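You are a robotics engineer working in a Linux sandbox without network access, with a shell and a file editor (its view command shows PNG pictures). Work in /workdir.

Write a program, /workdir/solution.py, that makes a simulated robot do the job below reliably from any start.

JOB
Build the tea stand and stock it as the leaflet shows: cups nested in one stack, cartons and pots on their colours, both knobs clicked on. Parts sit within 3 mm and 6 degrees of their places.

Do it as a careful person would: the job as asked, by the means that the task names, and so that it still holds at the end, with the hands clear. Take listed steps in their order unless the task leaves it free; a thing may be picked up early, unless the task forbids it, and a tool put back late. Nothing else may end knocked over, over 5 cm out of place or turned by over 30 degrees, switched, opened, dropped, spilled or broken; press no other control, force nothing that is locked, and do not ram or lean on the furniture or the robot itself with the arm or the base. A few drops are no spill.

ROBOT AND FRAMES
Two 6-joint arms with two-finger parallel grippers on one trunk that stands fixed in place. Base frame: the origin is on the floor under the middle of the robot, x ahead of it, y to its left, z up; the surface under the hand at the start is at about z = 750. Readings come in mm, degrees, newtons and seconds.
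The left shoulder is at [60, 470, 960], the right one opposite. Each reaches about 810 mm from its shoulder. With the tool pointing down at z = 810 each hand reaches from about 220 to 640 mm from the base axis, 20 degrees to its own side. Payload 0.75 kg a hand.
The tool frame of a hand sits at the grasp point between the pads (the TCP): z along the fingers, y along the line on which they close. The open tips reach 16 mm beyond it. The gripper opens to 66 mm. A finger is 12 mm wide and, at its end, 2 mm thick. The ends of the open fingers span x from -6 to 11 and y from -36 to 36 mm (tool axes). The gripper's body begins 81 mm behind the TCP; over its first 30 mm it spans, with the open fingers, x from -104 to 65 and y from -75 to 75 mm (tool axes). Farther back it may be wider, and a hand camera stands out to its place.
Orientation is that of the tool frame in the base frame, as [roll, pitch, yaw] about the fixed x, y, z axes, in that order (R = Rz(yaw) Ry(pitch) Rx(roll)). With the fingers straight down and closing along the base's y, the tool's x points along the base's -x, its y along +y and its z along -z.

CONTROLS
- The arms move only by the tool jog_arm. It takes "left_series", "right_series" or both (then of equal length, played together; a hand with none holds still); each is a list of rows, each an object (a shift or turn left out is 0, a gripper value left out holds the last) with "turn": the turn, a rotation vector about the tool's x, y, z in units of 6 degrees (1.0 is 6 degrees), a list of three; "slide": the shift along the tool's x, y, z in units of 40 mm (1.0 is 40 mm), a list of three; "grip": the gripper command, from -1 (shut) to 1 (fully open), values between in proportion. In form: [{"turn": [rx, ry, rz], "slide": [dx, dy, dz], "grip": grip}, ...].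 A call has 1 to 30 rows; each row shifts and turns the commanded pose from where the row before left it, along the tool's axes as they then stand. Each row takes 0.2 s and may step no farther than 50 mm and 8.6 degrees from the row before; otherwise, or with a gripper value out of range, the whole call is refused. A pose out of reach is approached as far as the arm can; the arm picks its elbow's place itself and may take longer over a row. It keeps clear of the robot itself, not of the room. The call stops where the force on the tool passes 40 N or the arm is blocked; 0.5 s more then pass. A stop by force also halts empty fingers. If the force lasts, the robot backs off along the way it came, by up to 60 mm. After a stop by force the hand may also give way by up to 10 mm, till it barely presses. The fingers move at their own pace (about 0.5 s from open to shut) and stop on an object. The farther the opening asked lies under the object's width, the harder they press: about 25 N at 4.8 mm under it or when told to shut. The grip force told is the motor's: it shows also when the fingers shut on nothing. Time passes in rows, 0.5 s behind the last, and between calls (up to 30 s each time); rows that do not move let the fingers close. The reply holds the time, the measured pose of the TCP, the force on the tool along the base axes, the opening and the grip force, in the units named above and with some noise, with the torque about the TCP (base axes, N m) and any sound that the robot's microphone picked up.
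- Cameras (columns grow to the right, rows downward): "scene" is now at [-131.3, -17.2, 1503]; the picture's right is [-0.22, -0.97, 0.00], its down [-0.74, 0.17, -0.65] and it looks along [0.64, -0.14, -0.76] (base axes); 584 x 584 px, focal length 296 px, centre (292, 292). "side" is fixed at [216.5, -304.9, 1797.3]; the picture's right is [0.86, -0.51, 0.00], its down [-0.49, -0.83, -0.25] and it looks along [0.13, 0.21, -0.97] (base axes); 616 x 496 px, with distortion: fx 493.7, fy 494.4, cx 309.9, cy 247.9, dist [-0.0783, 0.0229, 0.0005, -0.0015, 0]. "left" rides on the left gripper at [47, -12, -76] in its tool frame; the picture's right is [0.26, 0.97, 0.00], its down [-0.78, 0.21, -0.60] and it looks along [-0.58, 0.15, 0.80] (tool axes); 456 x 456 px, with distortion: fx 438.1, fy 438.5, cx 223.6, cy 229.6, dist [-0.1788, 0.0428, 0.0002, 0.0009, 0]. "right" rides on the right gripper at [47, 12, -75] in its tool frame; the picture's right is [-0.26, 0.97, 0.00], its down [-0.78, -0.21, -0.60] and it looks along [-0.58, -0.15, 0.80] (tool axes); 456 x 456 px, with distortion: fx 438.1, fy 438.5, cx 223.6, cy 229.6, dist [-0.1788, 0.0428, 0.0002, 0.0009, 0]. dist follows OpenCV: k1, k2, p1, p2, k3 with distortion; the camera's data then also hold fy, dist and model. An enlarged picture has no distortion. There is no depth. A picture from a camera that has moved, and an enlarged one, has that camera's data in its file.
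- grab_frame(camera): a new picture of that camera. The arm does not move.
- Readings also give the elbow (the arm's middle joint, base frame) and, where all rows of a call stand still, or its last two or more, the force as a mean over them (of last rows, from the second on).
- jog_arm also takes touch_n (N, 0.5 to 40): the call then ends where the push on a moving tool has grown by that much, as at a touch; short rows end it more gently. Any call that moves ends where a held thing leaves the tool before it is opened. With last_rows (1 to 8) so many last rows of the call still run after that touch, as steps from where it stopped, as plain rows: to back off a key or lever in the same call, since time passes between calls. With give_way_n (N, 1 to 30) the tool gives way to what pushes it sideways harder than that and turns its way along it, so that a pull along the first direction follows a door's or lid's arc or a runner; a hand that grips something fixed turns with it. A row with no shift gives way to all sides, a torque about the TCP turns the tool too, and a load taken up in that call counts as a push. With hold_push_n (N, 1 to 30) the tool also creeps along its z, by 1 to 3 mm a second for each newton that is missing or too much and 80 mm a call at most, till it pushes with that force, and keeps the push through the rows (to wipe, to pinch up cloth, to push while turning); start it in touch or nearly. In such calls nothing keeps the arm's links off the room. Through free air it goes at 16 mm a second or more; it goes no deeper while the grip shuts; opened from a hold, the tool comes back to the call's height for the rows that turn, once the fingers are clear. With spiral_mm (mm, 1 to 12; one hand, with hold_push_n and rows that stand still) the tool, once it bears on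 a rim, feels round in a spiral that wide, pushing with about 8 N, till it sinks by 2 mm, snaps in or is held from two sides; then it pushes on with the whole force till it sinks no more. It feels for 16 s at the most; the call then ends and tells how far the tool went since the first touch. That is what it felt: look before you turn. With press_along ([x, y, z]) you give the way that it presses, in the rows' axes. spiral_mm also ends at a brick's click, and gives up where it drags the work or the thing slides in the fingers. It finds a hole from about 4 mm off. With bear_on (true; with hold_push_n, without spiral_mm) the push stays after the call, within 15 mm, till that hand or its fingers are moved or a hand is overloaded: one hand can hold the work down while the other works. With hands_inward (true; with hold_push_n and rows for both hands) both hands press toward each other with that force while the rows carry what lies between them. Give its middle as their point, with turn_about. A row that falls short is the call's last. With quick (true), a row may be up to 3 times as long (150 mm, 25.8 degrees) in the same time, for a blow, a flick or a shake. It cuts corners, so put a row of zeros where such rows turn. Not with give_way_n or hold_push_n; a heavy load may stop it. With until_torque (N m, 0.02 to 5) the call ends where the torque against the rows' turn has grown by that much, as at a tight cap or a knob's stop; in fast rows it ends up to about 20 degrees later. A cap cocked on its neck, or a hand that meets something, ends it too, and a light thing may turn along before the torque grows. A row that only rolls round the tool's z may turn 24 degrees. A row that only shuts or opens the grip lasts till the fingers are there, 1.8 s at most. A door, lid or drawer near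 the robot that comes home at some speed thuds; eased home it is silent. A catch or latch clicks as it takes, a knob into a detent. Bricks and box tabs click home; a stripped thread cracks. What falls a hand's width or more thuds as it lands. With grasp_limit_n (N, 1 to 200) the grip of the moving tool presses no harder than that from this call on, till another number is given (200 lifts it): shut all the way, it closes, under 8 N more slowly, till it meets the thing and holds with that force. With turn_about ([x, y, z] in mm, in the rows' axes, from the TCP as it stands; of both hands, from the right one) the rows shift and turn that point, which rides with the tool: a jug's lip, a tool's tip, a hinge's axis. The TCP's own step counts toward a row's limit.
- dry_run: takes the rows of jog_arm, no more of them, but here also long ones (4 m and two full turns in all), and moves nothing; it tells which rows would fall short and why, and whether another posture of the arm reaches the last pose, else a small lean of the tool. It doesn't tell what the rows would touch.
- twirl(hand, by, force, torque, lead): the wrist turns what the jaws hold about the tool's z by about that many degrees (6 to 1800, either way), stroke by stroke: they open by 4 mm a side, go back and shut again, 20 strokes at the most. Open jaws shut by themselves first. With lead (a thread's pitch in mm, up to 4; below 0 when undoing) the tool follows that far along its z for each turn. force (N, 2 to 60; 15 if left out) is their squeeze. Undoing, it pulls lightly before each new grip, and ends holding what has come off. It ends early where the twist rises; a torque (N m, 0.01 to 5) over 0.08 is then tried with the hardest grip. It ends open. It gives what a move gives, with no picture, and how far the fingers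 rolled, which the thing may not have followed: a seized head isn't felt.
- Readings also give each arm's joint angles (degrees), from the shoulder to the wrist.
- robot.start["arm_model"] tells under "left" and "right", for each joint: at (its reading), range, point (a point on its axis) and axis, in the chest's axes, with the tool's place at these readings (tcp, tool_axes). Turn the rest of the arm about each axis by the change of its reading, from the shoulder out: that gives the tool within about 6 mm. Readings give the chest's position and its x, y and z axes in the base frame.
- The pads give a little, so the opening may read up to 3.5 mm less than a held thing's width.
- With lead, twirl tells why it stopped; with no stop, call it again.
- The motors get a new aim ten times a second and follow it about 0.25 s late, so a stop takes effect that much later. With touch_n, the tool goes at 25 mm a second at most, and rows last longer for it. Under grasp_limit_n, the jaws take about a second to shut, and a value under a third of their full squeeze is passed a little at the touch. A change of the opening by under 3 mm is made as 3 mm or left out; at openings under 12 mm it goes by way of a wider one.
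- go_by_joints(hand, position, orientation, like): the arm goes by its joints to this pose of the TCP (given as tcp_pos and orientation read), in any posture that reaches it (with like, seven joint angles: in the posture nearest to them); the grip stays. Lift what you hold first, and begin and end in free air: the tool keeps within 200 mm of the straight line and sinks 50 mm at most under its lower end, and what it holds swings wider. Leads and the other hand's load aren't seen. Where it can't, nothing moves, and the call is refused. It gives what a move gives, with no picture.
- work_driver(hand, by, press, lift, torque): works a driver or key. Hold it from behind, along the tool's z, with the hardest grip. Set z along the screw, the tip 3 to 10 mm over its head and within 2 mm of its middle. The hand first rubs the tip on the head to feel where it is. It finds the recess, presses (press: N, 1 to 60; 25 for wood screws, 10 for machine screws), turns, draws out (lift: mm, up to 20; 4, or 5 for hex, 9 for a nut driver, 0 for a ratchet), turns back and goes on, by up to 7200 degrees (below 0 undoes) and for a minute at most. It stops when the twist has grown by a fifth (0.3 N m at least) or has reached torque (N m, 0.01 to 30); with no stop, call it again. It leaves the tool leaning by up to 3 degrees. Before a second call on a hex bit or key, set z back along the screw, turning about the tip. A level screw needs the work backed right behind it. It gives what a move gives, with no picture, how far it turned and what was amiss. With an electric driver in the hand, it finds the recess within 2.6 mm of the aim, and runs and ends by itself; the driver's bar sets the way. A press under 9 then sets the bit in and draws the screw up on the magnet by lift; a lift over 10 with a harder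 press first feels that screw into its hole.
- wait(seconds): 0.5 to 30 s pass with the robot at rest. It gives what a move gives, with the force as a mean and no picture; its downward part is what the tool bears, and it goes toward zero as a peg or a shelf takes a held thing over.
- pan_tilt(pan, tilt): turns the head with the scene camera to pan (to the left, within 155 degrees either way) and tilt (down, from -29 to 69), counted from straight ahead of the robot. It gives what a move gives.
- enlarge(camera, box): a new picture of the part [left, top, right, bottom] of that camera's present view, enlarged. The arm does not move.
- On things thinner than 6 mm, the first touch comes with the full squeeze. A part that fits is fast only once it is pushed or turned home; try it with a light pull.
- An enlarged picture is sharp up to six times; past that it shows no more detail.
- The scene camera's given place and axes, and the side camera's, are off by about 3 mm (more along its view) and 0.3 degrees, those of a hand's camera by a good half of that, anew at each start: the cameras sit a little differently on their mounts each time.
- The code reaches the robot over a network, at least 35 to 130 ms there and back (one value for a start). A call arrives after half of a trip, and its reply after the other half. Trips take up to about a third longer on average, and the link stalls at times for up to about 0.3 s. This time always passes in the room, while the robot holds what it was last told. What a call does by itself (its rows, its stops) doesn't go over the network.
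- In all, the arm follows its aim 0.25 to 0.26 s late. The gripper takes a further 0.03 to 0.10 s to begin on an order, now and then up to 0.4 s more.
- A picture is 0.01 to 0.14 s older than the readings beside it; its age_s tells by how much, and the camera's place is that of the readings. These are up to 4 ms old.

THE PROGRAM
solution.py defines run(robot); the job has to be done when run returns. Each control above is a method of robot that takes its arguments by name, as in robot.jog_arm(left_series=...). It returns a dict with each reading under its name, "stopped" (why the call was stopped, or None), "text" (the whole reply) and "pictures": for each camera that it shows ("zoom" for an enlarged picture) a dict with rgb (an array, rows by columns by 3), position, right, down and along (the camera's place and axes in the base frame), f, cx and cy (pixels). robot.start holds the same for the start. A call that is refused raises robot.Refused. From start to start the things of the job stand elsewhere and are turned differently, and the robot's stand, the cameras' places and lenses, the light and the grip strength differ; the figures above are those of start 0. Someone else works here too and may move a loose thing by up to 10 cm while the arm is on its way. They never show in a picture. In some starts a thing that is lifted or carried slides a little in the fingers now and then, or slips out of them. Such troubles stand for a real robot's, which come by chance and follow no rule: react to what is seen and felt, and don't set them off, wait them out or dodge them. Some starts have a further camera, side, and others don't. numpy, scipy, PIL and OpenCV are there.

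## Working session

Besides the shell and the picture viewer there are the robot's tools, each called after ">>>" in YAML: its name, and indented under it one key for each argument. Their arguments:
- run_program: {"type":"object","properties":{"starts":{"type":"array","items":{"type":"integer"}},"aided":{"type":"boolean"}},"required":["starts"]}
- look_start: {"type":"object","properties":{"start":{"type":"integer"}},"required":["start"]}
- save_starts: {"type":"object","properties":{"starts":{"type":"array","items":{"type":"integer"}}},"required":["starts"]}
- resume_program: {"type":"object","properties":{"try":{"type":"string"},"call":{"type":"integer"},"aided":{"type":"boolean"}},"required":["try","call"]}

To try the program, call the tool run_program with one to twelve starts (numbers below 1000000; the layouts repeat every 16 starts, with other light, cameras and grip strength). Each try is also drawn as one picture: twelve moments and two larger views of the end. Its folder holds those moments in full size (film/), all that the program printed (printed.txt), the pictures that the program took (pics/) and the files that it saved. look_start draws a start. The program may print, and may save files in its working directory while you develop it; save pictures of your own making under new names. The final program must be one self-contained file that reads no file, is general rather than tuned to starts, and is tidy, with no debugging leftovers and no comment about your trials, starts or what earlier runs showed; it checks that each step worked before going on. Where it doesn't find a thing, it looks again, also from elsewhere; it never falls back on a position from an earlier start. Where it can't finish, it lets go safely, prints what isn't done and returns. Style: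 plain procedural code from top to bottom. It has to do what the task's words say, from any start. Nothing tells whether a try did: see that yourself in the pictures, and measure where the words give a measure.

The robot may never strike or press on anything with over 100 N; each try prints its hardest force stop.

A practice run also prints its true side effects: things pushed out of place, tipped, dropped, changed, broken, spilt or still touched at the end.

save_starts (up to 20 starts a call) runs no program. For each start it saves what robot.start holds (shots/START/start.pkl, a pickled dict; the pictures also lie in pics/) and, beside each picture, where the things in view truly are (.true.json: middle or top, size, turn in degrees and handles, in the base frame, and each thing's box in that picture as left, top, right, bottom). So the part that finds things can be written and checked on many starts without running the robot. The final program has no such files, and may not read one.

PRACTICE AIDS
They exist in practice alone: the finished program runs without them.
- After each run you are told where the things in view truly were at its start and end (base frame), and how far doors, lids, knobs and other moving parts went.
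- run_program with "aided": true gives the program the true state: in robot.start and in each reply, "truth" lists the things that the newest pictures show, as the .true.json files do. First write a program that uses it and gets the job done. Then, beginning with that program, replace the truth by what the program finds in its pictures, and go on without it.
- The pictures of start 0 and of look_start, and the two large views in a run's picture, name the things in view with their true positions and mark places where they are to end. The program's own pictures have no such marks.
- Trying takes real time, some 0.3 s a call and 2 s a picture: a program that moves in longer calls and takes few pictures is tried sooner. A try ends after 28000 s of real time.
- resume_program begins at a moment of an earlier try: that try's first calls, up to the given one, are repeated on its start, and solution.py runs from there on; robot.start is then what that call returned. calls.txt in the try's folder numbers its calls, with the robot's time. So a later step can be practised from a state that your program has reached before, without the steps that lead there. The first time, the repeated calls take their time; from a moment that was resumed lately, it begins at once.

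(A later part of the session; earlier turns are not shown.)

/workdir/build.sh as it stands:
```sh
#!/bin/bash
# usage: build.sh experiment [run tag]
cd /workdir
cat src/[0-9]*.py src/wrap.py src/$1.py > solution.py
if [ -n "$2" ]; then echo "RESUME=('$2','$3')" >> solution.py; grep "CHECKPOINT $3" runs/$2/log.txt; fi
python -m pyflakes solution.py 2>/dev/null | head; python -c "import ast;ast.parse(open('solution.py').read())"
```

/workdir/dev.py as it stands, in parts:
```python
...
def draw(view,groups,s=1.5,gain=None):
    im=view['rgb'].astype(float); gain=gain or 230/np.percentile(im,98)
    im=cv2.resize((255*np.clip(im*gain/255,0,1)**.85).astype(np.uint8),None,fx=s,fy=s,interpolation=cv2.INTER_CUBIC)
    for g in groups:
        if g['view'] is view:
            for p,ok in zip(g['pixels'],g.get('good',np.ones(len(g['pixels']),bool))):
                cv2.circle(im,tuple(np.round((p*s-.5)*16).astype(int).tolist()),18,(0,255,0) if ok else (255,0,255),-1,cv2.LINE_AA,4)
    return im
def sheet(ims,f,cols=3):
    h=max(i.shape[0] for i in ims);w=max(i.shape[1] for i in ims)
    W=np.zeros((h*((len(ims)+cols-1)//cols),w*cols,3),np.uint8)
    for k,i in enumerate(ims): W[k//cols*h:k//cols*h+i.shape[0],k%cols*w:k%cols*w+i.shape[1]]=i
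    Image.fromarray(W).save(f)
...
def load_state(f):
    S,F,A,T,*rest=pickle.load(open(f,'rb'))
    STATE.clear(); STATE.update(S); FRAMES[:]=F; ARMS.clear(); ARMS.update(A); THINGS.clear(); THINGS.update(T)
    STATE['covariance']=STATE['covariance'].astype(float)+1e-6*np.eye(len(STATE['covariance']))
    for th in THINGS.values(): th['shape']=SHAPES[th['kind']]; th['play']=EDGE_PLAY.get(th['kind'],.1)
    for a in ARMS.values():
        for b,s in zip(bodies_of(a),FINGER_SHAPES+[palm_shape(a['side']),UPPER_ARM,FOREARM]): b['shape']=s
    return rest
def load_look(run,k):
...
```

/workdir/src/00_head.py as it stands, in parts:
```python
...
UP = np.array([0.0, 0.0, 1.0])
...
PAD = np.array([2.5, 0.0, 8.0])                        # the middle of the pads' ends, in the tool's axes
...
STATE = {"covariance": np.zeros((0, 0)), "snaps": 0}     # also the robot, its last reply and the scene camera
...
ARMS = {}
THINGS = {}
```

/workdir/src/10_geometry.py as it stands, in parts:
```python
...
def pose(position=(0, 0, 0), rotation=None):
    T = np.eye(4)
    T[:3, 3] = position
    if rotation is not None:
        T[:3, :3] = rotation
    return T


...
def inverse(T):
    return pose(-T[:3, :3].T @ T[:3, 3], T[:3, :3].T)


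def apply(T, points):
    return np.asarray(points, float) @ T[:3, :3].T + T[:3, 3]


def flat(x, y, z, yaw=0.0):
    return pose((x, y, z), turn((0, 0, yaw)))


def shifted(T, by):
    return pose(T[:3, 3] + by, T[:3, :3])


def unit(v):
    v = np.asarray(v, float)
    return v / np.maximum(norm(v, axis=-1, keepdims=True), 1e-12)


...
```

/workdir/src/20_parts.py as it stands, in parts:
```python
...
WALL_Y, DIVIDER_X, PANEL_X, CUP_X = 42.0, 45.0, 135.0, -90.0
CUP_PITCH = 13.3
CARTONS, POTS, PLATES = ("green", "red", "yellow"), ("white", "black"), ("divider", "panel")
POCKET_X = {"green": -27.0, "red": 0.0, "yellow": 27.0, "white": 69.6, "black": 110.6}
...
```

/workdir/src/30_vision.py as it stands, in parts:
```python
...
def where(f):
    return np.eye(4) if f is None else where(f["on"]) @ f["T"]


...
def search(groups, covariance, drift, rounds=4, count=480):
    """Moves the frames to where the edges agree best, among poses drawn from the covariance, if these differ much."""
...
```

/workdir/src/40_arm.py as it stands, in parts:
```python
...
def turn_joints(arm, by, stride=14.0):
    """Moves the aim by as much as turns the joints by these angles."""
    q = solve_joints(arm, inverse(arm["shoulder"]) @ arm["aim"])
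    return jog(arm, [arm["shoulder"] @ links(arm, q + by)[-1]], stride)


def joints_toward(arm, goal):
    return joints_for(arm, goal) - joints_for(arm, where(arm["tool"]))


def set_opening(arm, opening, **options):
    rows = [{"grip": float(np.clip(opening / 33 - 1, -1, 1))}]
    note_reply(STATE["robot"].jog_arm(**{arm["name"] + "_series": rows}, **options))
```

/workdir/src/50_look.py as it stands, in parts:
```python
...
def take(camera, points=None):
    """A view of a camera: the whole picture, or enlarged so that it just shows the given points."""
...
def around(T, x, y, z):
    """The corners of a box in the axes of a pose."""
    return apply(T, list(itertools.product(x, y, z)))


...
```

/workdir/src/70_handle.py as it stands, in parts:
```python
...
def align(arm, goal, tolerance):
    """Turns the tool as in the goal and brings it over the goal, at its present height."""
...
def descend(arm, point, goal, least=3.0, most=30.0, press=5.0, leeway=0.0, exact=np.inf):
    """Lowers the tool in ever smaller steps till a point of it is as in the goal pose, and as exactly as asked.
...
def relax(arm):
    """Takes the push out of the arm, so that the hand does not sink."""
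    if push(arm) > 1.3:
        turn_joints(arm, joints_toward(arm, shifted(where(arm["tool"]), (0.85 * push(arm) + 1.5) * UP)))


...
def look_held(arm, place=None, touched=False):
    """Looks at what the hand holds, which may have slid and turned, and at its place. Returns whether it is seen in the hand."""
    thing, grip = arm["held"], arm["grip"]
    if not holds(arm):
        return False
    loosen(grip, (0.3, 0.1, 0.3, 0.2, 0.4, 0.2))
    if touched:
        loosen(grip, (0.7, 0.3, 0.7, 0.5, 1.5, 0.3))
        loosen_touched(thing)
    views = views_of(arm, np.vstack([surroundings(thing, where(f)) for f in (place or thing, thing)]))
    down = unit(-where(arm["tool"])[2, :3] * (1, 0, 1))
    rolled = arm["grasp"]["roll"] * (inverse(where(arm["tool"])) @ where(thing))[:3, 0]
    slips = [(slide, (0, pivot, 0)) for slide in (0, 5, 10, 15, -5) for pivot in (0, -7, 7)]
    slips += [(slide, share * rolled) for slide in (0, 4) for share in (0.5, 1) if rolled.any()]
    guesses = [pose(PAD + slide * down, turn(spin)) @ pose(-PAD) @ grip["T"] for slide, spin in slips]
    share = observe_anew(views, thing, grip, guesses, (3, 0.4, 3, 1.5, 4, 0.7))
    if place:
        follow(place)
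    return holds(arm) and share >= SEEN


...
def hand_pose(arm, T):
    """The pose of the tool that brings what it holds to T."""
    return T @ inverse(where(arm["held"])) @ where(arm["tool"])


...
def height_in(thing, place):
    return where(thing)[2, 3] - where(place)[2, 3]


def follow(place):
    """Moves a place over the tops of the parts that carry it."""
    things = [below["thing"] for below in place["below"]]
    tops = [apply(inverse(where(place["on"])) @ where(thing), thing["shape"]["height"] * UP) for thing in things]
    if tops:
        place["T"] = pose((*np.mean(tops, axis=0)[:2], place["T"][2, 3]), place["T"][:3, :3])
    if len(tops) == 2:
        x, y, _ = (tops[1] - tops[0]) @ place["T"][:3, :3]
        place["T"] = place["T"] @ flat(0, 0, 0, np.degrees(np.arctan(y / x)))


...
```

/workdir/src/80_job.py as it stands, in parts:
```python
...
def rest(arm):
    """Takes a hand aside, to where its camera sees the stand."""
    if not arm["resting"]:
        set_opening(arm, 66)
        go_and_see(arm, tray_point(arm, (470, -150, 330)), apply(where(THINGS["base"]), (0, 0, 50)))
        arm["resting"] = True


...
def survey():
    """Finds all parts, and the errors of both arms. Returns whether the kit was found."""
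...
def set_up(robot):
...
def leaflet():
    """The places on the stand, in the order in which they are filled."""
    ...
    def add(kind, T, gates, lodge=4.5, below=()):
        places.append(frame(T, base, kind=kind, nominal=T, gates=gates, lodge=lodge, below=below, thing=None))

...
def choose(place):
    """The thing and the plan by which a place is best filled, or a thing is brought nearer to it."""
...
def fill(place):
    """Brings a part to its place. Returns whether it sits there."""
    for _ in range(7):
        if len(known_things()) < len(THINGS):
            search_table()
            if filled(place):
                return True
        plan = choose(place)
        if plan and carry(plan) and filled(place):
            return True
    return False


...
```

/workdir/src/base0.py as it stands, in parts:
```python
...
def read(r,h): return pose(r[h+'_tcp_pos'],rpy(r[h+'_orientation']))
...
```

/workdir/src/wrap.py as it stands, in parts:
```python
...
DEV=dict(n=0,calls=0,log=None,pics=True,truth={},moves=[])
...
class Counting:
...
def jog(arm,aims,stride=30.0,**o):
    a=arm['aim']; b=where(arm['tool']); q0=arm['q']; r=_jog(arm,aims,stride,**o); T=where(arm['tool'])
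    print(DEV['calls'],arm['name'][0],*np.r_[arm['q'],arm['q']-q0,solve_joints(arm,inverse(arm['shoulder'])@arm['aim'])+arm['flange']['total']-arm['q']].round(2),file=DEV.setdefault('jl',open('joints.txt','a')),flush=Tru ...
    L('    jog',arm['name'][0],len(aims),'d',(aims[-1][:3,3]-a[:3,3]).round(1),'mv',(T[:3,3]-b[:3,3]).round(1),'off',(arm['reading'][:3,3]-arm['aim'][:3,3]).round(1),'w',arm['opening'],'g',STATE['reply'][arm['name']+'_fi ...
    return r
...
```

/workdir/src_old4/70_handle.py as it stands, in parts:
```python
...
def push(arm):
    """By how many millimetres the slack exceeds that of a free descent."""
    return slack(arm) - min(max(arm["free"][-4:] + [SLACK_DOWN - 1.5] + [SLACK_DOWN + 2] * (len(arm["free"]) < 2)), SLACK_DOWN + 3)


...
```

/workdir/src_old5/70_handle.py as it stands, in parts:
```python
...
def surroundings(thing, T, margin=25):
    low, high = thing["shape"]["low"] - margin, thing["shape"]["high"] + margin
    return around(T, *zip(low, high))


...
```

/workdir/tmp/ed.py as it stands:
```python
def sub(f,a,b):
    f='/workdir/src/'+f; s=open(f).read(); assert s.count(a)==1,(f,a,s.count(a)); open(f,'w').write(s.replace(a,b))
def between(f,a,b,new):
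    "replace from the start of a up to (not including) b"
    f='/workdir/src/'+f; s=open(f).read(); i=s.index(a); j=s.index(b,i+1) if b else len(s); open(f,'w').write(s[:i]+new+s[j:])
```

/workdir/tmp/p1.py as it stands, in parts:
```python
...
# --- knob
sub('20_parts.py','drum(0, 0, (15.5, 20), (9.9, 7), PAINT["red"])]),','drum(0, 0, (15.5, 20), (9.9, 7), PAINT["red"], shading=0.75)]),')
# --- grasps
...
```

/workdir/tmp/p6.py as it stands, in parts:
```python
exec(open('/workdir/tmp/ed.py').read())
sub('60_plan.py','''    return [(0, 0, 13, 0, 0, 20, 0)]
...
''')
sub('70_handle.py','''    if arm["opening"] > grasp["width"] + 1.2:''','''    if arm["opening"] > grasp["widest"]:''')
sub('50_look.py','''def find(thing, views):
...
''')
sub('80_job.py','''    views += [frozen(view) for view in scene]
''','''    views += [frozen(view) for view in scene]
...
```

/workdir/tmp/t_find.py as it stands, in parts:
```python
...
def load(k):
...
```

```bash
cd /workdir; export OMP_NUM_THREADS=1 OPENBLAS_NUM_THREADS=1; . tmp/fn.sh; brief 042_start49 1014 1071 150 | head -40; cat > tmp/t2.py <<'EOF'
exec(open('/workdir/dev.py').read())
import re
run='042_start49'
ks={int(c):int(k) for c,k in re.findall(r'\[(\d+) t\d+ c\d+\] look (\d+)',open('runs/%s/log.txt'%run).read()) if 1014<=int(c)<=1066}
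ims=[]
for c,k in list(ks.items())[:4]:
    V=load_look(run,k); ims.append(draw(V[-1],[],1.7))
sheet(ims,'tmp/a.jpg',2)
EOF
python tmp/t2.py
```

```text
[1014] CHECKPOINT 10
[1014] PLAN cup cup 1 left cost 1.2 at [0. 29. 58.] w2 along [-0.39 0.09 -0.92]
[1021] look 115 s0.92 r0.90 l1.00 corr 0.3 
[1030] look 116 s0.91 r0.88 l0.97 corr 0.2 
[1036] grasp off [0.3 -0.3 -4.4] w 2.2
[1041] look 117 s0.93 r0.91 l0.97 corr 0.2 slip [0.2 -1.6 1.7 -2.7 0.3 0. ] 0.94[65, 54, 25] at 
[1041] PICK cup 1 True 2.2
[1047] look 118 s0.90 r0.93 l0.96 corr 0.7 slip [-0.2 0. -0.4 -0.1 0.2 -0. ] 0.97[16, 66, 29] at [-4.13 -2.46 84.38 0.09 0.62 0.37] 
[1053] lower 52.0 True [0.22 0.14 48.55 -0.14 -0.09 -0.14]
[1060] lower 8.0 False [0.91 -0.8 11.75 -0.21 0.22 -0. ]
[1061] lower -1.0 False [0.42 -1.21 11.66 -0.21 0.32 0.1 ]
[1061] ENTER (0, 0) [0.42 -1.21 11.66 -0.21 0.32 0.1 ]
[1065] look 119 s0.90 r0.89 l0.77 corr 0.3 slip [-1.4 -0.2 -0.2 -0.1 1.1 -0.1] 0.97[6, 34, 30] at [-0.56 -1.21 12.01 -0.17 1.35 -0.08] 
[1065] SEAT True
[1065] release [0.79 -0.43 12.01 -0.17 1.35 -0.08]
[1071] look 120 s0.91 r0.89 l0.91 corr 0.6 
[1071] AFTER True [0.67 1.01 2.98 0.26 0.56 -0.01]
[1071] CARRY True
[1071] FILL 10 cup True
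```

View /workdir/tmp/a.jpg

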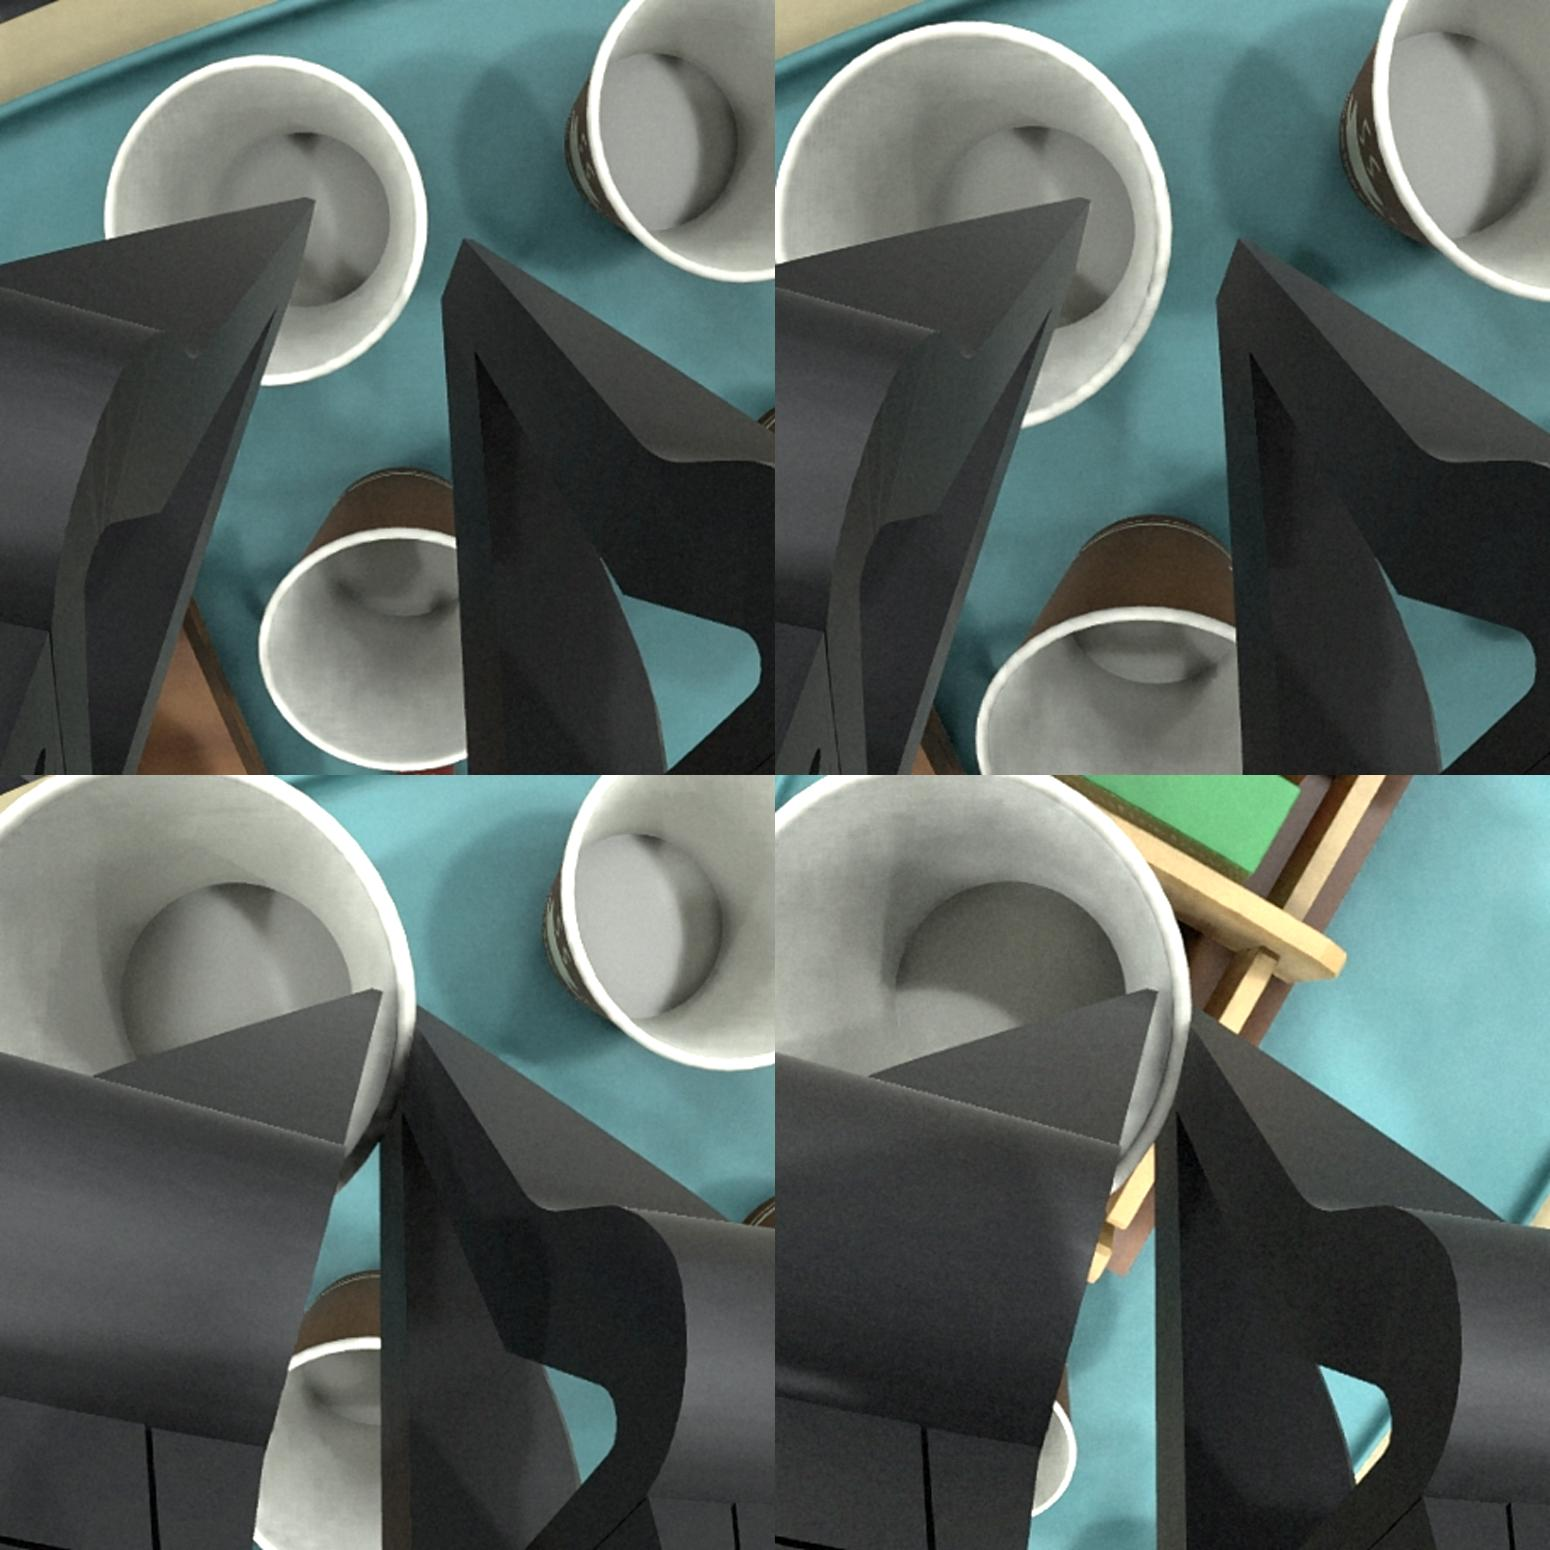

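```bash
cd /workdir; export OMP_NUM_THREADS=1 OPENBLAS_NUM_THREADS=1; ls runs/042_start49 | grep -vE '^(s|v)[0-9]|^cp_'; cat > tmp/t3.py <<'EOF'
exec(open('/workdir/dev.py').read())
import re,json
rows=[]
for s in (60,49,52,63,61,57,59,51,58,56,48,53):
    run='runs/042_start%d/'%s
    f=glob.glob('shots/%d/pics/*scene.true.json'%(s%16))[0]
    cups=[x for x in json.load(open(f))['things'] if 'cup' in x['name']]
    L=open(run+'log.txt').read().split('\n'); seen=set()
    for i,l in enumerate(L):
        m=re.search(r'PICK (cup \d) True ([\d.]+)',l)
        if m and m.group(1) not in seen:
            seen.add(m.group(1))
            k=int(re.search(r'look (\d+)',[x for x in L[:i] if '] look ' in x][-1]).group(1))
            load_state(run+'s%03d.pkl'%k); t=THINGS[m.group(1)]; arm=[a for a in ARMS.values() if a['held']][0]
            P=where(t)[:2,3]; c=min(cups,key=lambda x:norm(x['centre'][:2]-P)); d=norm(c['centre'][:2]-P)
            y=where(arm['tool'])[:3,1]; ty=np.degrees(np.arctan2(y[1],y[0]))
            h=unit(np.cross(y,UP)); off0=(where(t)[:3,3]+58*where(t)[:3,2]-apply(where(arm['tool']),PAD))@h
            load_state(run+'s%03d.pkl'%(k+1)); t=THINGS[m.group(1)]; arm=[a for a in ARMS.values() if a['held']][0]
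            y2=where(arm['tool'])[:3,1]; h=unit(np.cross(y2,UP)); r=(where(t)[:3,3]+58*where(t)[:3,2]-apply(where(arm['tool']),PAD)); sg=np.sign(r@y2)
            lean=np.degrees(np.arccos(-arm['grasp']['T'][2,2]))
            if d<8: rows.append(((c['yaw']-ty)%18,off0*sg,r@h*sg,float(m.group(2)),lean,s))
for r in sorted(rows): print('%5.1f  before %5.1f after %5.1f  w %.1f lean %2.0f  %d'%r)
EOF
python tmp/t3.py
```

```text
calls.txt
film
film.png
joints.txt
log.txt
pics
printed.txt
solution.py
  0.2  before   0.0 after   0.4  w 1.3 lean  7  51
  0.4  before  -0.3 after   0.6  w 1.4 lean  7  63
  0.5  before   0.9 after   0.3  w 1.6 lean 10  52
  0.9  before  -1.5 after   0.6  w 1.4 lean  7  52
  1.9  before  -0.2 after   0.5  w 1.4 lean  7  59
  2.4  before  -0.4 after   0.2  w 1.6 lean 23  48
  2.6  before  -0.5 after   0.4  w 2.2 lean 31  58
  3.1  before   0.5 after   1.2  w 1.2 lean  7  59
  3.9  before  -0.3 after   0.2  w 1.4 lean  7  56
  5.5  before  -0.7 after   0.3  w 1.3 lean  7  51
  5.5  before   0.7 after   0.1  w 2.1 lean 31  48
  6.1  before   0.2 after  -0.6  w 1.2 lean  7  52
  6.1  before   0.3 after  -0.2  w 1.6 lean 31  48
  6.5  before   1.4 after   0.1  w 2.0 lean 31  58
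  6.6  before  -0.7 after  -0.5  w 1.0 lean  7  60
  6.7  before   0.7 after  -0.5  w 1.2 lean  7  63
  6.7  before   0.2 after   0.1  w 1.7 lean 23  53
  7.0  before   0.7 after  -0.6  w 1.0 lean  7  60
  7.8  before  -0.2 after  -1.5  w 2.5 lean 38  53
  8.0  before  -0.2 after   0.6  w 1.2 lean  7  48
  8.3  before   0.8 after  -0.5  w 1.0 lean  7  60
  8.4  before   0.4 after  -0.5  w 1.2 lean  7  59
  8.9  before   0.9 after  -0.4  w 1.3 lean  7  57
  9.0  before   0.0 after  -0.6  w 1.7 lean 16  61
  9.1  before   0.0 after   0.5  w 1.2 lean  7  63
  9.9  before   0.2 after   0.4  w 1.1 lean  7  56
 11.7  before  -1.6 after   0.4  w 1.2 lean  7  63
 11.8  before  -0.1 after   0.4  w 1.1 lean  7  56
 11.8  before   0.7 after   0.6  w 2.2 lean 31  49
 12.5  before   0.3 after  -0.1  w 2.2 lean 23  49
 12.8  before  -0.1 after   0.4  w 1.2 lean  7  51
 13.2  before   0.4 after   0.5  w 1.7 lean 31  53
 14.3  before  -0.4 after   0.6  w 1.7 lean 31  48
 14.6  before   0.2 after  -0.2  w 1.5 lean 23  58
 14.7  before   1.8 after   0.5  w 1.3 lean  7  57
 14.7  before  -0.0 after   0.3  w 1.2 lean  7  59
 14.9  before   0.5 after  -1.8  w 2.8 lean 45  60
 15.1  before   0.1 after   0.2  w 1.4 lean  7  60
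 15.1  before   0.1 after   1.4  w 3.1 lean 38  53
 15.3  before  -0.3 after   0.2  w 1.3 lean  7  51
 15.5  before  -0.6 after   0.2  w 1.2 lean  7  51
 15.5  before   0.5 after  -0.1  w 1.4 lean  7  52
 15.6  before   0.0 after   0.4  w 1.4 lean  7  52
 15.6  before  -1.1 after   0.5  w 1.3 lean  7  63
 15.7  before  -0.4 after   1.0  w 1.7 lean 23  61
 15.8  before  -0.8 after   0.3  w 1.4 lean  7  56
 16.0  before  -0.4 after  -0.1  w 1.4 lean 16  61
 16.0  before   0.5 after  -0.1  w 1.4 lean 16  61
 16.2  before   0.6 after   0.4  w 2.2 lean 31  49
 17.0  before  -0.2 after   0.6  w 1.3 lean  7  57
 17.4  before   1.1 after  -0.6  w 2.0 lean 31  58
 17.7  before  -0.1 after  -0.2  w 1.7 lean 23  61
 17.8  before  -1.1 after   0.2  w 1.2 lean  7  59
 17.9  before  -0.6 after   0.2  w 1.3 lean  7  57
```

```bash
cd /workdir; . tmp/fn.sh; show 042_start49 1053 1067 190; for s in 60 49 52 63 61 57 59 51 58 56 48 53; do python - $s <<'EOF'
import re,sys
L=open('/workdir/runs/042_start%s/log.txt'%sys.argv[1]).read().split('\n'); out=[]; cup=False
for i,l in enumerate(L):
    if 'PLAN' in l: cup='PLAN cup' in l and 'RELAY' not in l
    if cup and 'ENTER' in l:
        j=[x for x in L[:i] if ' jog ' in x][-1]; F=re.search(r'F \[(.*?)\]',j).group(1).split()[-1]
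        z=l.split('[')[-1].strip(']').split()[2]; cur='%s/F%s'%(round(float(z),1),F)
    if cup and 'AFTER' in l: out.append(cur+'>'+'%.1f'%float(l.split('[')[-1].strip(']').split()[2]))
print(sys.argv[1],'  '.join(out))
EOF
done
```

```text
[1053] l 1 d [-0.7 1.1 -3.6] mv [-0.1 0.7 -5.6] off [-0.1 -1.7 0.1] w 2.2 g 33.1 s -1.5 F [7 -5 2] [0.22 0.14 48.55 -0.14 -0.09 -0.14]
[1053] lower 52.0 True [0.22 0.14 48.55 -0.14 -0.09 -0.14]
[1054] l 1 d [-0.6 0.6 -15.9] mv [0.5 -0.4 -8.6] off [1.1 -2.7 7.3] w 2.2 g 33.1 s 5.1 F [1 -1 3] [-0.45 -0.32 40.03 -0.24 0.21 0.14]
[1055] l 1 d [-0.3 0.3 -12. ] mv [-0.3 1.1 -12.8] off [1.2 -2. 6.5] w 2.2 g 32.9 s 4.4 F [1 -1 3] [0.79 -0.43 27.34 -0.41 0.12 0.15]
[1056] l 1 d [-0. -0.5 -8.7] mv [0.1 -0.3 -9.1] off [1.4 -1.8 6.1] w 1.9 g 32.6 s 4.2 F [2 -1 4] [0.58 -0.35 18.2 -0.31 0.02 0.07]
[1057] l 1 d [-0.1 -0.3 -4.6] mv [0. 0.3 -5. ] off [1.6 -1.3 5.6] w 1.9 g 33.5 s 4.2 F [4 -3 4] [0.88 -0.56 13.26 -0.39 0.02 0.09]
[1058] l 1 d [-0.2 -0.6 -2.3] mv [0.4 0.3 -0.9] off [2.2 -0.4 7.1] w 1.9 g 32.5 s 5.6 F [1 -1 5] [0.81 -0.78 12.25 -0.21 0.22 -0. ]
[1059] l 1 d [-0.3 -0.5 -1.9] mv [-0.1 0.1 -0.2] off [2.4 0.3 8.8] w 1.9 g 33.1 s 7.3 F [-7 7 6] [0.94 -0.71 12.05 -0.21 0.22 -0. ]
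[1060] l 1 d [-0.2 -0.6 -1.9] mv [0.1 0. -0.3] off [2.7 0.9 10.4] w 1.9 g 32.8 s 8.9 F [-11 11 7] [0.91 -0.8 11.75 -0.21 0.22 -0. ]
[1060] lower 8.0 False [0.91 -0.8 11.75 -0.21 0.22 -0. ]
[1061] l 1 d [-0. 0.1 -5.7] mv [0.5 -0.3 -0.1] off [3.2 0.5 16. ] w 1.9 g 33.1 s 14.5 F [0 1 13] [0.42 -1.21 11.66 -0.21 0.32 0.1 ]
[1061] lower -1.0 False [0.42 -1.21 11.66 -0.21 0.32 0.1 ]
[1061] ENTER (0, 0) [0.42 -1.21 11.66 -0.21 0.32 0.1 ]
[1062] l 1 d [0.1 -0.2 9.4] mv [0. 0. 0.3] off [3.1 0.7 6.9] w 1.9 g 33.1 s 5.4 F [-14 12 5] [0.5 -1.02 11.85 -0.02 0.22 0.03]
[1065] look 119 s0.90 r0.89 l0.77 corr 0.3 slip [-1.4 -0.2 -0.2 -0.1 1.1 -0.1] 0.97[6, 34, 30] at [-0.56 -1.21 12.01 -0.17 1.35 -0.08] 
[1065] SEAT True
[1065] release [0.79 -0.43 12.01 -0.17 1.35 -0.08]
[1067] l 1 d [1.6 -2. 38.5] mv [-1. -0.3 18.2] off [-1.5 1.8 -17.7] w 17.9 g 0.0 s -19.2 F [1 -1 -5] 
60 4.0/F4>2.0  0.8/F10>0.8  -0.4/F8>-0.2  -0.9/F4>-1.4  0.8/F8>-0.3
49 0.5/F8>0.1  11.7/F13>3.0  4.3/F10>4.0  6.4/F8>5.7
52 3.6/F8>1.9  2.8/F8>3.1  5.0/F7>1.9  2.5/F9>2.3  1.8/F8>0.9
63 0.5/F8>0.2  1.7/F7>1.6  3.7/F9>3.2  3.7/F7>2.3  4.2/F10>3.4
61 0.7/F8>0.1  1.1/F8>1.2  2.8/F10>1.8  2.2/F9>1.1  1.1/F9>-0.1
57 0.5/F7>0.4  2.3/F8>2.5  0.9/F10>1.5  0.7/F8>1.2  0.4/F8>0.9
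59 0.7/F7>0.4  2.5/F8>2.6  3.8/F8>3.7  3.7/F8>4.0  4.5/F9>4.7
51 0.2/F7>0.3  -0.1/F7>0.8  -0.9/F4>-0.6  -1.2/F5>-1.9  -0.5/F3>-1.3
58 0.5/F7>0.4  5.0/F9>3.1  4.0/F7>2.9  4.8/F9>2.3  6.9/F9>1.6
56 0.4/F7>0.4  -0.5/F6>0.4  -0.5/F8>-0.1  -0.6/F3>-1.4  -0.8/F4>-0.9
48 0.3/F9>-0.0  0.5/F7>-0.8  0.4/F7>-0.2  2.5/F9>0.2  3.0/F10>0.1
53 0.2/F7>-0.7  1.3/F8>1.3  1.8/F7>-0.1  2.5/F8>0.8  5.1/F9>2.1
```

```bash
cd /workdir; cat > tmp/p7.py <<'EOF'
exec(open('/workdir/tmp/ed.py').read())
sub('70_handle.py','''        place["T"] = pose((*np.mean(tops, axis=0)[:2], place["T"][2, 3]), place["T"][:3, :3])
''','''        x, y, z = np.mean(tops, axis=0)
        place["T"] = pose((x, y, z - CUP_SINK if place["kind"] == "cup" else place["T"][2, 3]), place["T"][:3, :3])
''')
sub('20_parts.py','CUP_PITCH = 13.3\n','CUP_PITCH, CUP_SINK = 12.8, 49.0       # how far a nested cup stands above the one below, and how deep it lies in it\n')
sub('80_job.py','''        plan = choose(place)
        if plan and carry''','''        follow(place)
        plan = choose(place)
        if plan and carry''')
EOF
python tmp/p7.py; cat > src/e20.py <<'EOF'
def stack():
    take('scene',around(where(THINGS['base']),(-130,-50),(-40,40),(0,150)))
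    P=where(STATE['cups'][0])[:2,3]
    C=sorted([(t['centre'][2],t['yaw']) for t in DEV['truth'] if 'cup' in t['name'] and norm(np.array(t['centre'][:2])-P)<20])
    return C
def tell(tag,arm):
    C=stack(); L('STACK %-8s'%tag,'F%3.0f'%push(arm),'z0 %.0f'%C[0][0],'yaw0 %.0f'%C[0][1],' '.join('%.1f/%.0f'%(b[0]-a[0],(b[1]-a[1])%18) for a,b in zip(C,C[1:])))
def twist(arm,centre,by):
    jog(arm,[flat(*centre,0,by)@inverse(flat(*centre,0))@arm['aim']])
def press_to(arm,n):
    for _ in range(6):
        if push(arm)>n-1: break
        turn_joints(arm,joints_toward(arm,shifted(where(arm['tool']),-min(n-push(arm),4)*UP)))
_let_go=let_go
def let_go(arm,carrier):
    thing=arm['held']; place=DEV.get('place')
    if thing['kind']=='cup' and place and place['kind']=='cup' and place['below']:
        tell('seated',arm)
        relax(arm); set_opening(arm,12); tell('dropped',arm)
        centre=where(place)[:2,3]
        h=height_in(thing,place)
        if h>4: descend(arm,PAD,shifted(where(arm['tool']),(3-h)*UP),least=2,press=3)
        set_opening(arm,0); tell('pinched',arm)
        if DEV['mode']%2==0:
            press_to(arm,6); tell('pushed',arm)
            for by in (5,-10,10,-5): twist(arm,centre,by)
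            tell('wiggled',arm)
            press_to(arm,10); tell('pushed10',arm)
            relax(arm)
        else:
            twist(arm,centre,9); tell('twist9',arm)
            press_to(arm,6); tell('pushed',arm)
            relax(arm); twist(arm,centre,9); tell('twist9',arm)
            press_to(arm,6); tell('pushed',arm)
        DEV['mode']+=1
    _let_go(arm,carrier)
    if thing['kind']=='cup' and place and place['kind']=='cup' and place['below']: tell('free',arm)
_enter=enter
def enter(arm,place,aside):
    if place['kind']=='cup' and place['below']:
        take('scene',surroundings(arm['held'],where(arm['held']),80))
        P=where(place)[:2,3]
        C=sorted([(t['centre'][2],t['yaw']) for t in DEV['truth'] if 'cup' in t['name'] and norm(np.array(t['centre'][:2])-P)<25])
        if len(C)>1:
            by=(9-(C[-1][1]-C[-2][1])+9)%18-9
            place['T']=place['T']@flat(0,0,0,by); align(arm,hand_pose(arm,where(place)),.5)
    _enter(arm,place,aside)
def run(robot):
    robot=Counting(robot); DEV['mode']=int(abs(robot.start['left_tcp_pos'][0])*10)%2
    set_up(robot); L('SURVEY',survey()); STATE['places']=leaflet(); STATE['cups']=[p for p in STATE['places'] if p['kind']=='cup']
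    try:
        for k,place in enumerate(STATE['cups']):
            DEV['cap']=DEV['calls']+250
            r=fill(place); L('FILL',k,place['kind'],r)
            if not r: break
    except RuntimeError as e: print('ERR',e); L('ERR',e); return
    DEV['cap']=1e9
    for arm in ARMS.values():
        if not arm['held']: rest(arm)
EOF
./build.sh e20
```

```text
(no output)
```

>>> run_program:
  starts: [3,4,6,7,8,9]
  aided: true

```text
start 3: the program ran to its end; ended at 486 s after 492 calls; force stops 0; side effects: none; picture: runs/043_start3/film.png
truly, at the start (base frame, mm): stand base middle [471.0, 13.0, 768.0], turned -89.0 degrees; long wall middle [378.0, 13.0, 783.0], turned -89.0 degrees; long wall middle [325.0, 12.0, 783.0], turned -89.0 degrees; short divider middle [524.0, -191.0, 788.0], turned -89.0 degrees; short divider middle [524.0, -231.0, 788.0], turned -89.0 degrees; tall end panel middle [524.0, -271.0, 833.0], turned -89.0 degrees; tall end panel middle [525.0, -311.0, 833.0], turned -89.0 degrees; top rail middle [574.0, 14.0, 776.0], turned -89.0 degrees; small tea cup middle [337.0, 327.0, 786.0], turned -89.0 degrees; small tea cup middle [437.0, 328.0, 786.0], turned -89.0 degrees; small tea cup middle [539.0, 340.0, 786.0], turned 78.0 degrees; small tea cup middle [333.0, 234.0, 786.0], turned -89.0 degrees; small tea cup middle [428.0, 235.0, 786.0], turned -89.0 degrees; tea carton middle [420.0, -241.0, 794.0], turned 98.0 degrees; tea carton middle [417.0, -323.0, 794.0], turned 116.0 degrees; tea carton middle [402.0, -192.0, 794.0], turned -89.0 degrees
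truly, at the end (base frame, mm): stand base middle [471.0, 13.0, 768.0], turned -89.0 degrees; long wall middle [378.0, 13.0, 783.0], turned -89.0 degrees; long wall middle [325.0, 12.0, 783.0], turned -89.0 degrees; short divider middle [524.0, -191.0, 788.0], turned -89.0 degrees; short divider middle [524.0, -231.0, 788.0], turned -89.0 degrees; tall end panel middle [524.0, -271.0, 833.0], turned -89.0 degrees; tall end panel middle [525.0, -311.0, 833.0], turned -89.0 degrees; top rail middle [574.0, 14.0, 776.0], turned -89.0 degrees; small tea cup middle [470.0, 102.0, 849.0], turned -92.0 degrees; small tea cup middle [470.0, 102.0, 834.0], turned -100.0 degrees; small tea cup middle [470.0, 102.0, 819.0], turned 85.0 degrees; small tea cup middle [470.0, 103.0, 864.0], turned -63.0 degrees; small tea cup middle [470.0, 102.0, 804.0], turned -65.0 degrees; tea carton middle [420.0, -241.0, 794.0], turned 98.0 degrees; tea carton middle [417.0, -323.0, 794.0], turned 116.0 degrees; tea carton middle [402.0, -192.0, 794.0], turned -89.0 degrees

start 4: the program ran to its end; ended at 424 s after 444 calls; force stops 0; side effects: none; picture: runs/043_start4/film.png
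truly, at the start (base frame, mm): stand base middle [534.0, 10.0, 768.0], turned -90.0 degrees; long wall middle [441.0, 10.0, 783.0], turned -90.0 degrees; long wall middle [388.0, 10.0, 783.0], turned -90.0 degrees; short divider middle [585.0, -195.0, 788.0], turned -90.0 degrees; short divider middle [585.0, -235.0, 788.0], turned -90.0 degrees; tall end panel middle [585.0, -275.0, 833.0], turned -90.0 degrees; tall end panel middle [585.0, -315.0, 833.0], turned -90.0 degrees; top rail middle [637.0, 10.0, 776.0], turned -90.0 degrees; small tea cup middle [403.0, 325.0, 786.0], turned -90.0 degrees; small tea cup middle [503.0, 325.0, 786.0], turned -90.0 degrees; small tea cup middle [632.0, 348.0, 786.0], turned -171.0 degrees; small tea cup middle [412.0, 218.0, 786.0], turned 105.0 degrees; small tea cup middle [493.0, 232.0, 786.0], turned -90.0 degrees; tea carton middle [463.0, -255.0, 794.0], turned -90.0 degrees; tea carton middle [479.0, -322.0, 794.0], turned 141.0 degrees; tea carton middle [482.0, -192.0, 794.0], turned 135.0 degrees
truly, at the end (base frame, mm): stand base middle [535.0, 10.0, 768.0], turned -90.0 degrees; long wall middle [441.0, 10.0, 783.0], turned -90.0 degrees; long wall middle [388.0, 10.0, 783.0], turned -90.0 degrees; short divider middle [585.0, -195.0, 788.0], turned -90.0 degrees; short divider middle [585.0, -235.0, 788.0], turned -90.0 degrees; tall end panel middle [585.0, -275.0, 833.0], turned -90.0 degrees; tall end panel middle [585.0, -315.0, 833.0], turned -90.0 degrees; top rail middle [637.0, 10.0, 776.0], turned -90.0 degrees; small tea cup middle [536.0, 100.0, 834.0], turned -148.0 degrees; small tea cup middle [536.0, 100.0, 819.0], turned -122.0 degrees; small tea cup middle [536.0, 100.0, 849.0],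 turned 133.0 degrees; small tea cup middle [536.0, 100.0, 864.0], turned -147.0 degrees; small tea cup middle [536.0, 100.0, 804.0], turned -116.0 degrees; tea carton middle [463.0, -255.0, 794.0], turned -90.0 degrees; tea carton middle [479.0, -322.0, 794.0], turned 141.0 degrees; tea carton middle [482.0, -192.0, 794.0], turned 135.0 degrees

start 6: the program ran to its end; ended at 416 s after 442 calls; force stops 0; side effects: none; picture: runs/043_start6/film.png
truly, at the start (base frame, mm): stand base middle [479.0, -45.0, 768.0], turned -91.0 degrees; long wall middle [386.0, -44.0, 783.0], turned -91.0 degrees; long wall middle [333.0, -44.0, 783.0], turned -91.0 degrees; short divider middle [528.0, -251.0, 788.0], turned -91.0 degrees; short divider middle [528.0, -291.0, 788.0], turned -91.0 degrees; tall end panel middle [528.0, -331.0, 833.0], turned -91.0 degrees; tall end panel middle [527.0, -371.0, 833.0], turned -91.0 degrees; top rail middle [582.0, -46.0, 776.0], turned -91.0 degrees; small tea cup middle [352.0, 271.0, 786.0], turned -91.0 degrees; small tea cup middle [452.0, 270.0, 786.0], turned -91.0 degrees; small tea cup middle [552.0, 269.0, 786.0], turned -91.0 degrees; small tea cup middle [346.0, 178.0, 786.0], turned -91.0 degrees; small tea cup middle [441.0, 177.0, 786.0], turned -91.0 degrees; tea carton middle [304.0, -60.0, 794.0], turned 178.0 degrees; tea carton middle [405.0, -370.0, 794.0], turned -91.0 degrees; tea carton middle [423.0, -247.0, 794.0], turned 83.0 degrees
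truly, at the end (base frame, mm): stand base middle [480.0, -46.0, 768.0], turned -91.0 degrees; long wall middle [387.0, -45.0, 783.0], turned -91.0 degrees; long wall middle [334.0, -44.0, 783.0], turned -91.0 degrees; short divider middle [528.0, -251.0, 788.0], turned -91.0 degrees; short divider middle [528.0, -291.0, 788.0], turned -91.0 degrees; tall end panel middle [528.0, -331.0, 833.0], turned -91.0 degrees; tall end panel middle [527.0, -371.0, 833.0], turned -91.0 degrees; top rail middle [583.0, -47.0, 776.0], turned -91.0 degrees; small tea cup middle [482.0, 44.0, 865.0], turned 20.0 degrees; small tea cup middle [482.0, 44.0, 849.0], turned -43.0 degrees; small tea cup middle [482.0, 44.0, 804.0], turned -31.0 degrees; small tea cup middle [482.0, 44.0, 834.0], turned -104.0 degrees; small tea cup middle [482.0, 44.0, 819.0], turned -128.0 degrees; tea carton middle [304.0, -60.0, 794.0], turned 178.0 degrees; tea carton middle [405.0, -370.0, 794.0], turned -91.0 degrees; tea carton middle [424.0, -247.0, 794.0], turned 83.0 degrees

start 7: the program ran to its end; ended at 418 s after 441 calls; force stops 0; side effects: none; picture: runs/043_start7/film.png
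truly, at the start (base frame, mm): stand base middle [484.0, -40.0, 768.0], turned -90.0 degrees; long wall middle [391.0, -40.0, 783.0], turned -90.0 degrees; long wall middle [338.0, -40.0, 783.0], turned -90.0 degrees; short divider middle [535.0, -245.0, 788.0], turned -90.0 degrees; short divider middle [535.0, -285.0, 788.0], turned -90.0 degrees; tall end panel middle [535.0, -325.0, 833.0], turned -90.0 degrees; tall end panel middle [535.0, -365.0, 833.0], turned -90.0 degrees; top rail middle [587.0, -40.0, 776.0], turned -90.0 degrees; small tea cup middle [376.0, 288.0, 786.0], turned 56.0 degrees; small tea cup middle [475.0, 276.0, 786.0], turned 80.0 degrees; small tea cup middle [571.0, 280.0, 786.0], turned 129.0 degrees; small tea cup middle [323.0, 154.0, 786.0], turned 1.0 degrees; small tea cup middle [443.0, 182.0, 786.0], turned -90.0 degrees; tea carton middle [413.0, -305.0, 794.0], turned -90.0 degrees; tea carton middle [413.0, -365.0, 794.0], turned -90.0 degrees; tea carton middle [413.0, -245.0, 794.0], turned -90.0 degrees
truly, at the end (base frame, mm): stand base middle [484.0, -40.0, 768.0], turned -90.0 degrees; long wall middle [391.0, -40.0, 783.0], turned -90.0 degrees; long wall middle [338.0, -40.0, 783.0], turned -90.0 degrees; short divider middle [535.0, -245.0, 788.0], turned -90.0 degrees; short divider middle [535.0, -285.0, 788.0], turned -90.0 degrees; tall end panel middle [535.0, -325.0, 833.0], turned -90.0 degrees; tall end panel middle [535.0, -365.0, 833.0], turned -90.0 degrees; top rail middle [587.0, -40.0, 776.0], turned -90.0 degrees; small tea cup middle [484.0, 49.0, 850.0], turned -15.0 degrees; small tea cup middle [484.0, 49.0, 864.0], turned 101.0 degrees; small tea cup middle [484.0, 49.0, 804.0], turned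 102.0 degrees; small tea cup middle [484.0, 49.0, 834.0], turned -42.0 degrees; small tea cup middle [484.0, 49.0, 819.0], turned -104.0 degrees; tea carton middle [413.0, -305.0, 794.0], turned -90.0 degrees; tea carton middle [413.0, -365.0, 794.0], turned -90.0 degrees; tea carton middle [413.0, -245.0, 794.0], turned -90.0 degrees

start 8: the program ran to its end; ended at 416 s after 438 calls; force stops 0; side effects: none; picture: runs/043_start8/film.png
truly, at the start (base frame, mm): stand base middle [463.0, 42.0, 768.0], turned -90.0 degrees; long wall middle [370.0, 42.0, 783.0], turned -90.0 degrees; long wall middle [317.0, 43.0, 783.0], turned -90.0 degrees; short divider middle [513.0, -163.0, 788.0], turned -90.0 degrees; short divider middle [513.0, -203.0, 788.0], turned -90.0 degrees; tall end panel middle [513.0, -243.0, 833.0], turned -90.0 degrees; tall end panel middle [513.0, -283.0, 833.0], turned -90.0 degrees; top rail middle [566.0, 41.0, 776.0], turned -90.0 degrees; small tea cup middle [356.0, 384.0, 786.0], turned -61.0 degrees; small tea cup middle [453.0, 343.0, 786.0], turned 81.0 degrees; small tea cup middle [552.0, 336.0, 786.0], turned -87.0 degrees; small tea cup middle [328.0, 265.0, 786.0], turned -90.0 degrees; small tea cup middle [423.0, 264.0, 786.0], turned -90.0 degrees; tea carton middle [391.0, -223.0, 794.0], turned -90.0 degrees; tea carton middle [388.0, -305.0, 794.0], turned -108.0 degrees; tea carton middle [363.0, -153.0, 794.0], turned -167.0 degrees
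truly, at the end (base frame, mm): stand base middle [463.0, 42.0, 768.0], turned -90.0 degrees; long wall middle [370.0, 42.0, 783.0], turned -90.0 degrees; long wall middle [317.0, 42.0, 783.0], turned -90.0 degrees; short divider middle [513.0, -163.0, 788.0], turned -90.0 degrees; short divider middle [513.0, -203.0, 788.0], turned -90.0 degrees; tall end panel middle [513.0, -243.0, 833.0], turned -90.0 degrees; tall end panel middle [513.0, -283.0, 833.0], turned -90.0 degrees; top rail middle [566.0, 41.0, 776.0], turned -90.0 degrees; small tea cup middle [463.0, 131.0, 850.0], turned -99.0 degrees; small tea cup middle [463.0, 131.0, 819.0], turned 62.0 degrees; small tea cup middle [463.0, 131.0, 804.0], turned -90.0 degrees; small tea cup middle [463.0, 131.0, 864.0], turned -89.0 degrees; small tea cup middle [463.0, 131.0, 834.0], turned -53.0 degrees; tea carton middle [391.0, -223.0, 794.0], turned -90.0 degrees; tea carton middle [388.0, -305.0, 794.0], turned -108.0 degrees; tea carton middle [363.0, -153.0, 794.0], turned -167.0 degrees

start 9: the program ran to its end; ended at 405 s after 455 calls; force stops 0; side effects: none; picture: runs/043_start9/film.png
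truly, at the start (base frame, mm): stand base middle [484.0, 38.0, 768.0], turned -90.0 degrees; long wall middle [391.0, 37.0, 783.0], turned -90.0 degrees; long wall middle [338.0, 37.0, 783.0], turned -90.0 degrees; short divider middle [535.0, -167.0, 788.0], turned -90.0 degrees; short divider middle [535.0, -207.0, 788.0], turned -90.0 degrees; tall end panel middle [535.0, -247.0, 833.0], turned -90.0 degrees; tall end panel middle [535.0, -287.0, 833.0], turned -90.0 degrees; top rail middle [587.0, 38.0, 776.0], turned -90.0 degrees; small tea cup middle [328.0, 368.0, 786.0], turned 17.0 degrees; small tea cup middle [453.0, 353.0, 786.0], turned -90.0 degrees; small tea cup middle [553.0, 353.0, 786.0], turned -90.0 degrees; small tea cup middle [348.0, 259.0, 786.0], turned -90.0 degrees; small tea cup middle [443.0, 260.0, 786.0], turned -90.0 degrees; tea carton middle [413.0, -228.0, 794.0], turned -90.0 degrees; tea carton middle [413.0, -288.0, 794.0], turned -90.0 degrees; tea carton middle [434.0, -172.0, 794.0], turned -72.0 degrees
truly, at the end (base frame, mm): stand base middle [484.0, 37.0, 768.0], turned -90.0 degrees; long wall middle [391.0, 37.0, 783.0], turned -90.0 degrees; long wall middle [338.0, 37.0, 783.0], turned -90.0 degrees; short divider middle [535.0, -168.0, 788.0], turned -90.0 degrees; short divider middle [535.0, -208.0, 788.0], turned -90.0 degrees; tall end panel middle [535.0, -248.0, 833.0], turned -90.0 degrees; tall end panel middle [535.0, -288.0, 833.0], turned -90.0 degrees; top rail middle [587.0, 38.0, 776.0], turned -90.0 degrees; small tea cup middle [484.0, 126.0, 862.0], turned 14.0 degrees; small tea cup middle [484.0, 126.0, 834.0], turned -112.0 degrees; small tea cup middle [484.0, 126.0, 818.0], turned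 -103.0 degrees; small tea cup middle [484.0, 126.0, 849.0], turned -69.0 degrees; small tea cup middle [484.0, 126.0, 804.0], turned -63.0 degrees; tea carton middle [413.0, -228.0, 794.0], turned -90.0 degrees; tea carton middle [413.0, -288.0, 794.0], turned -90.0 degrees; tea carton middle [434.0, -173.0, 794.0], turned -72.0 degrees
```

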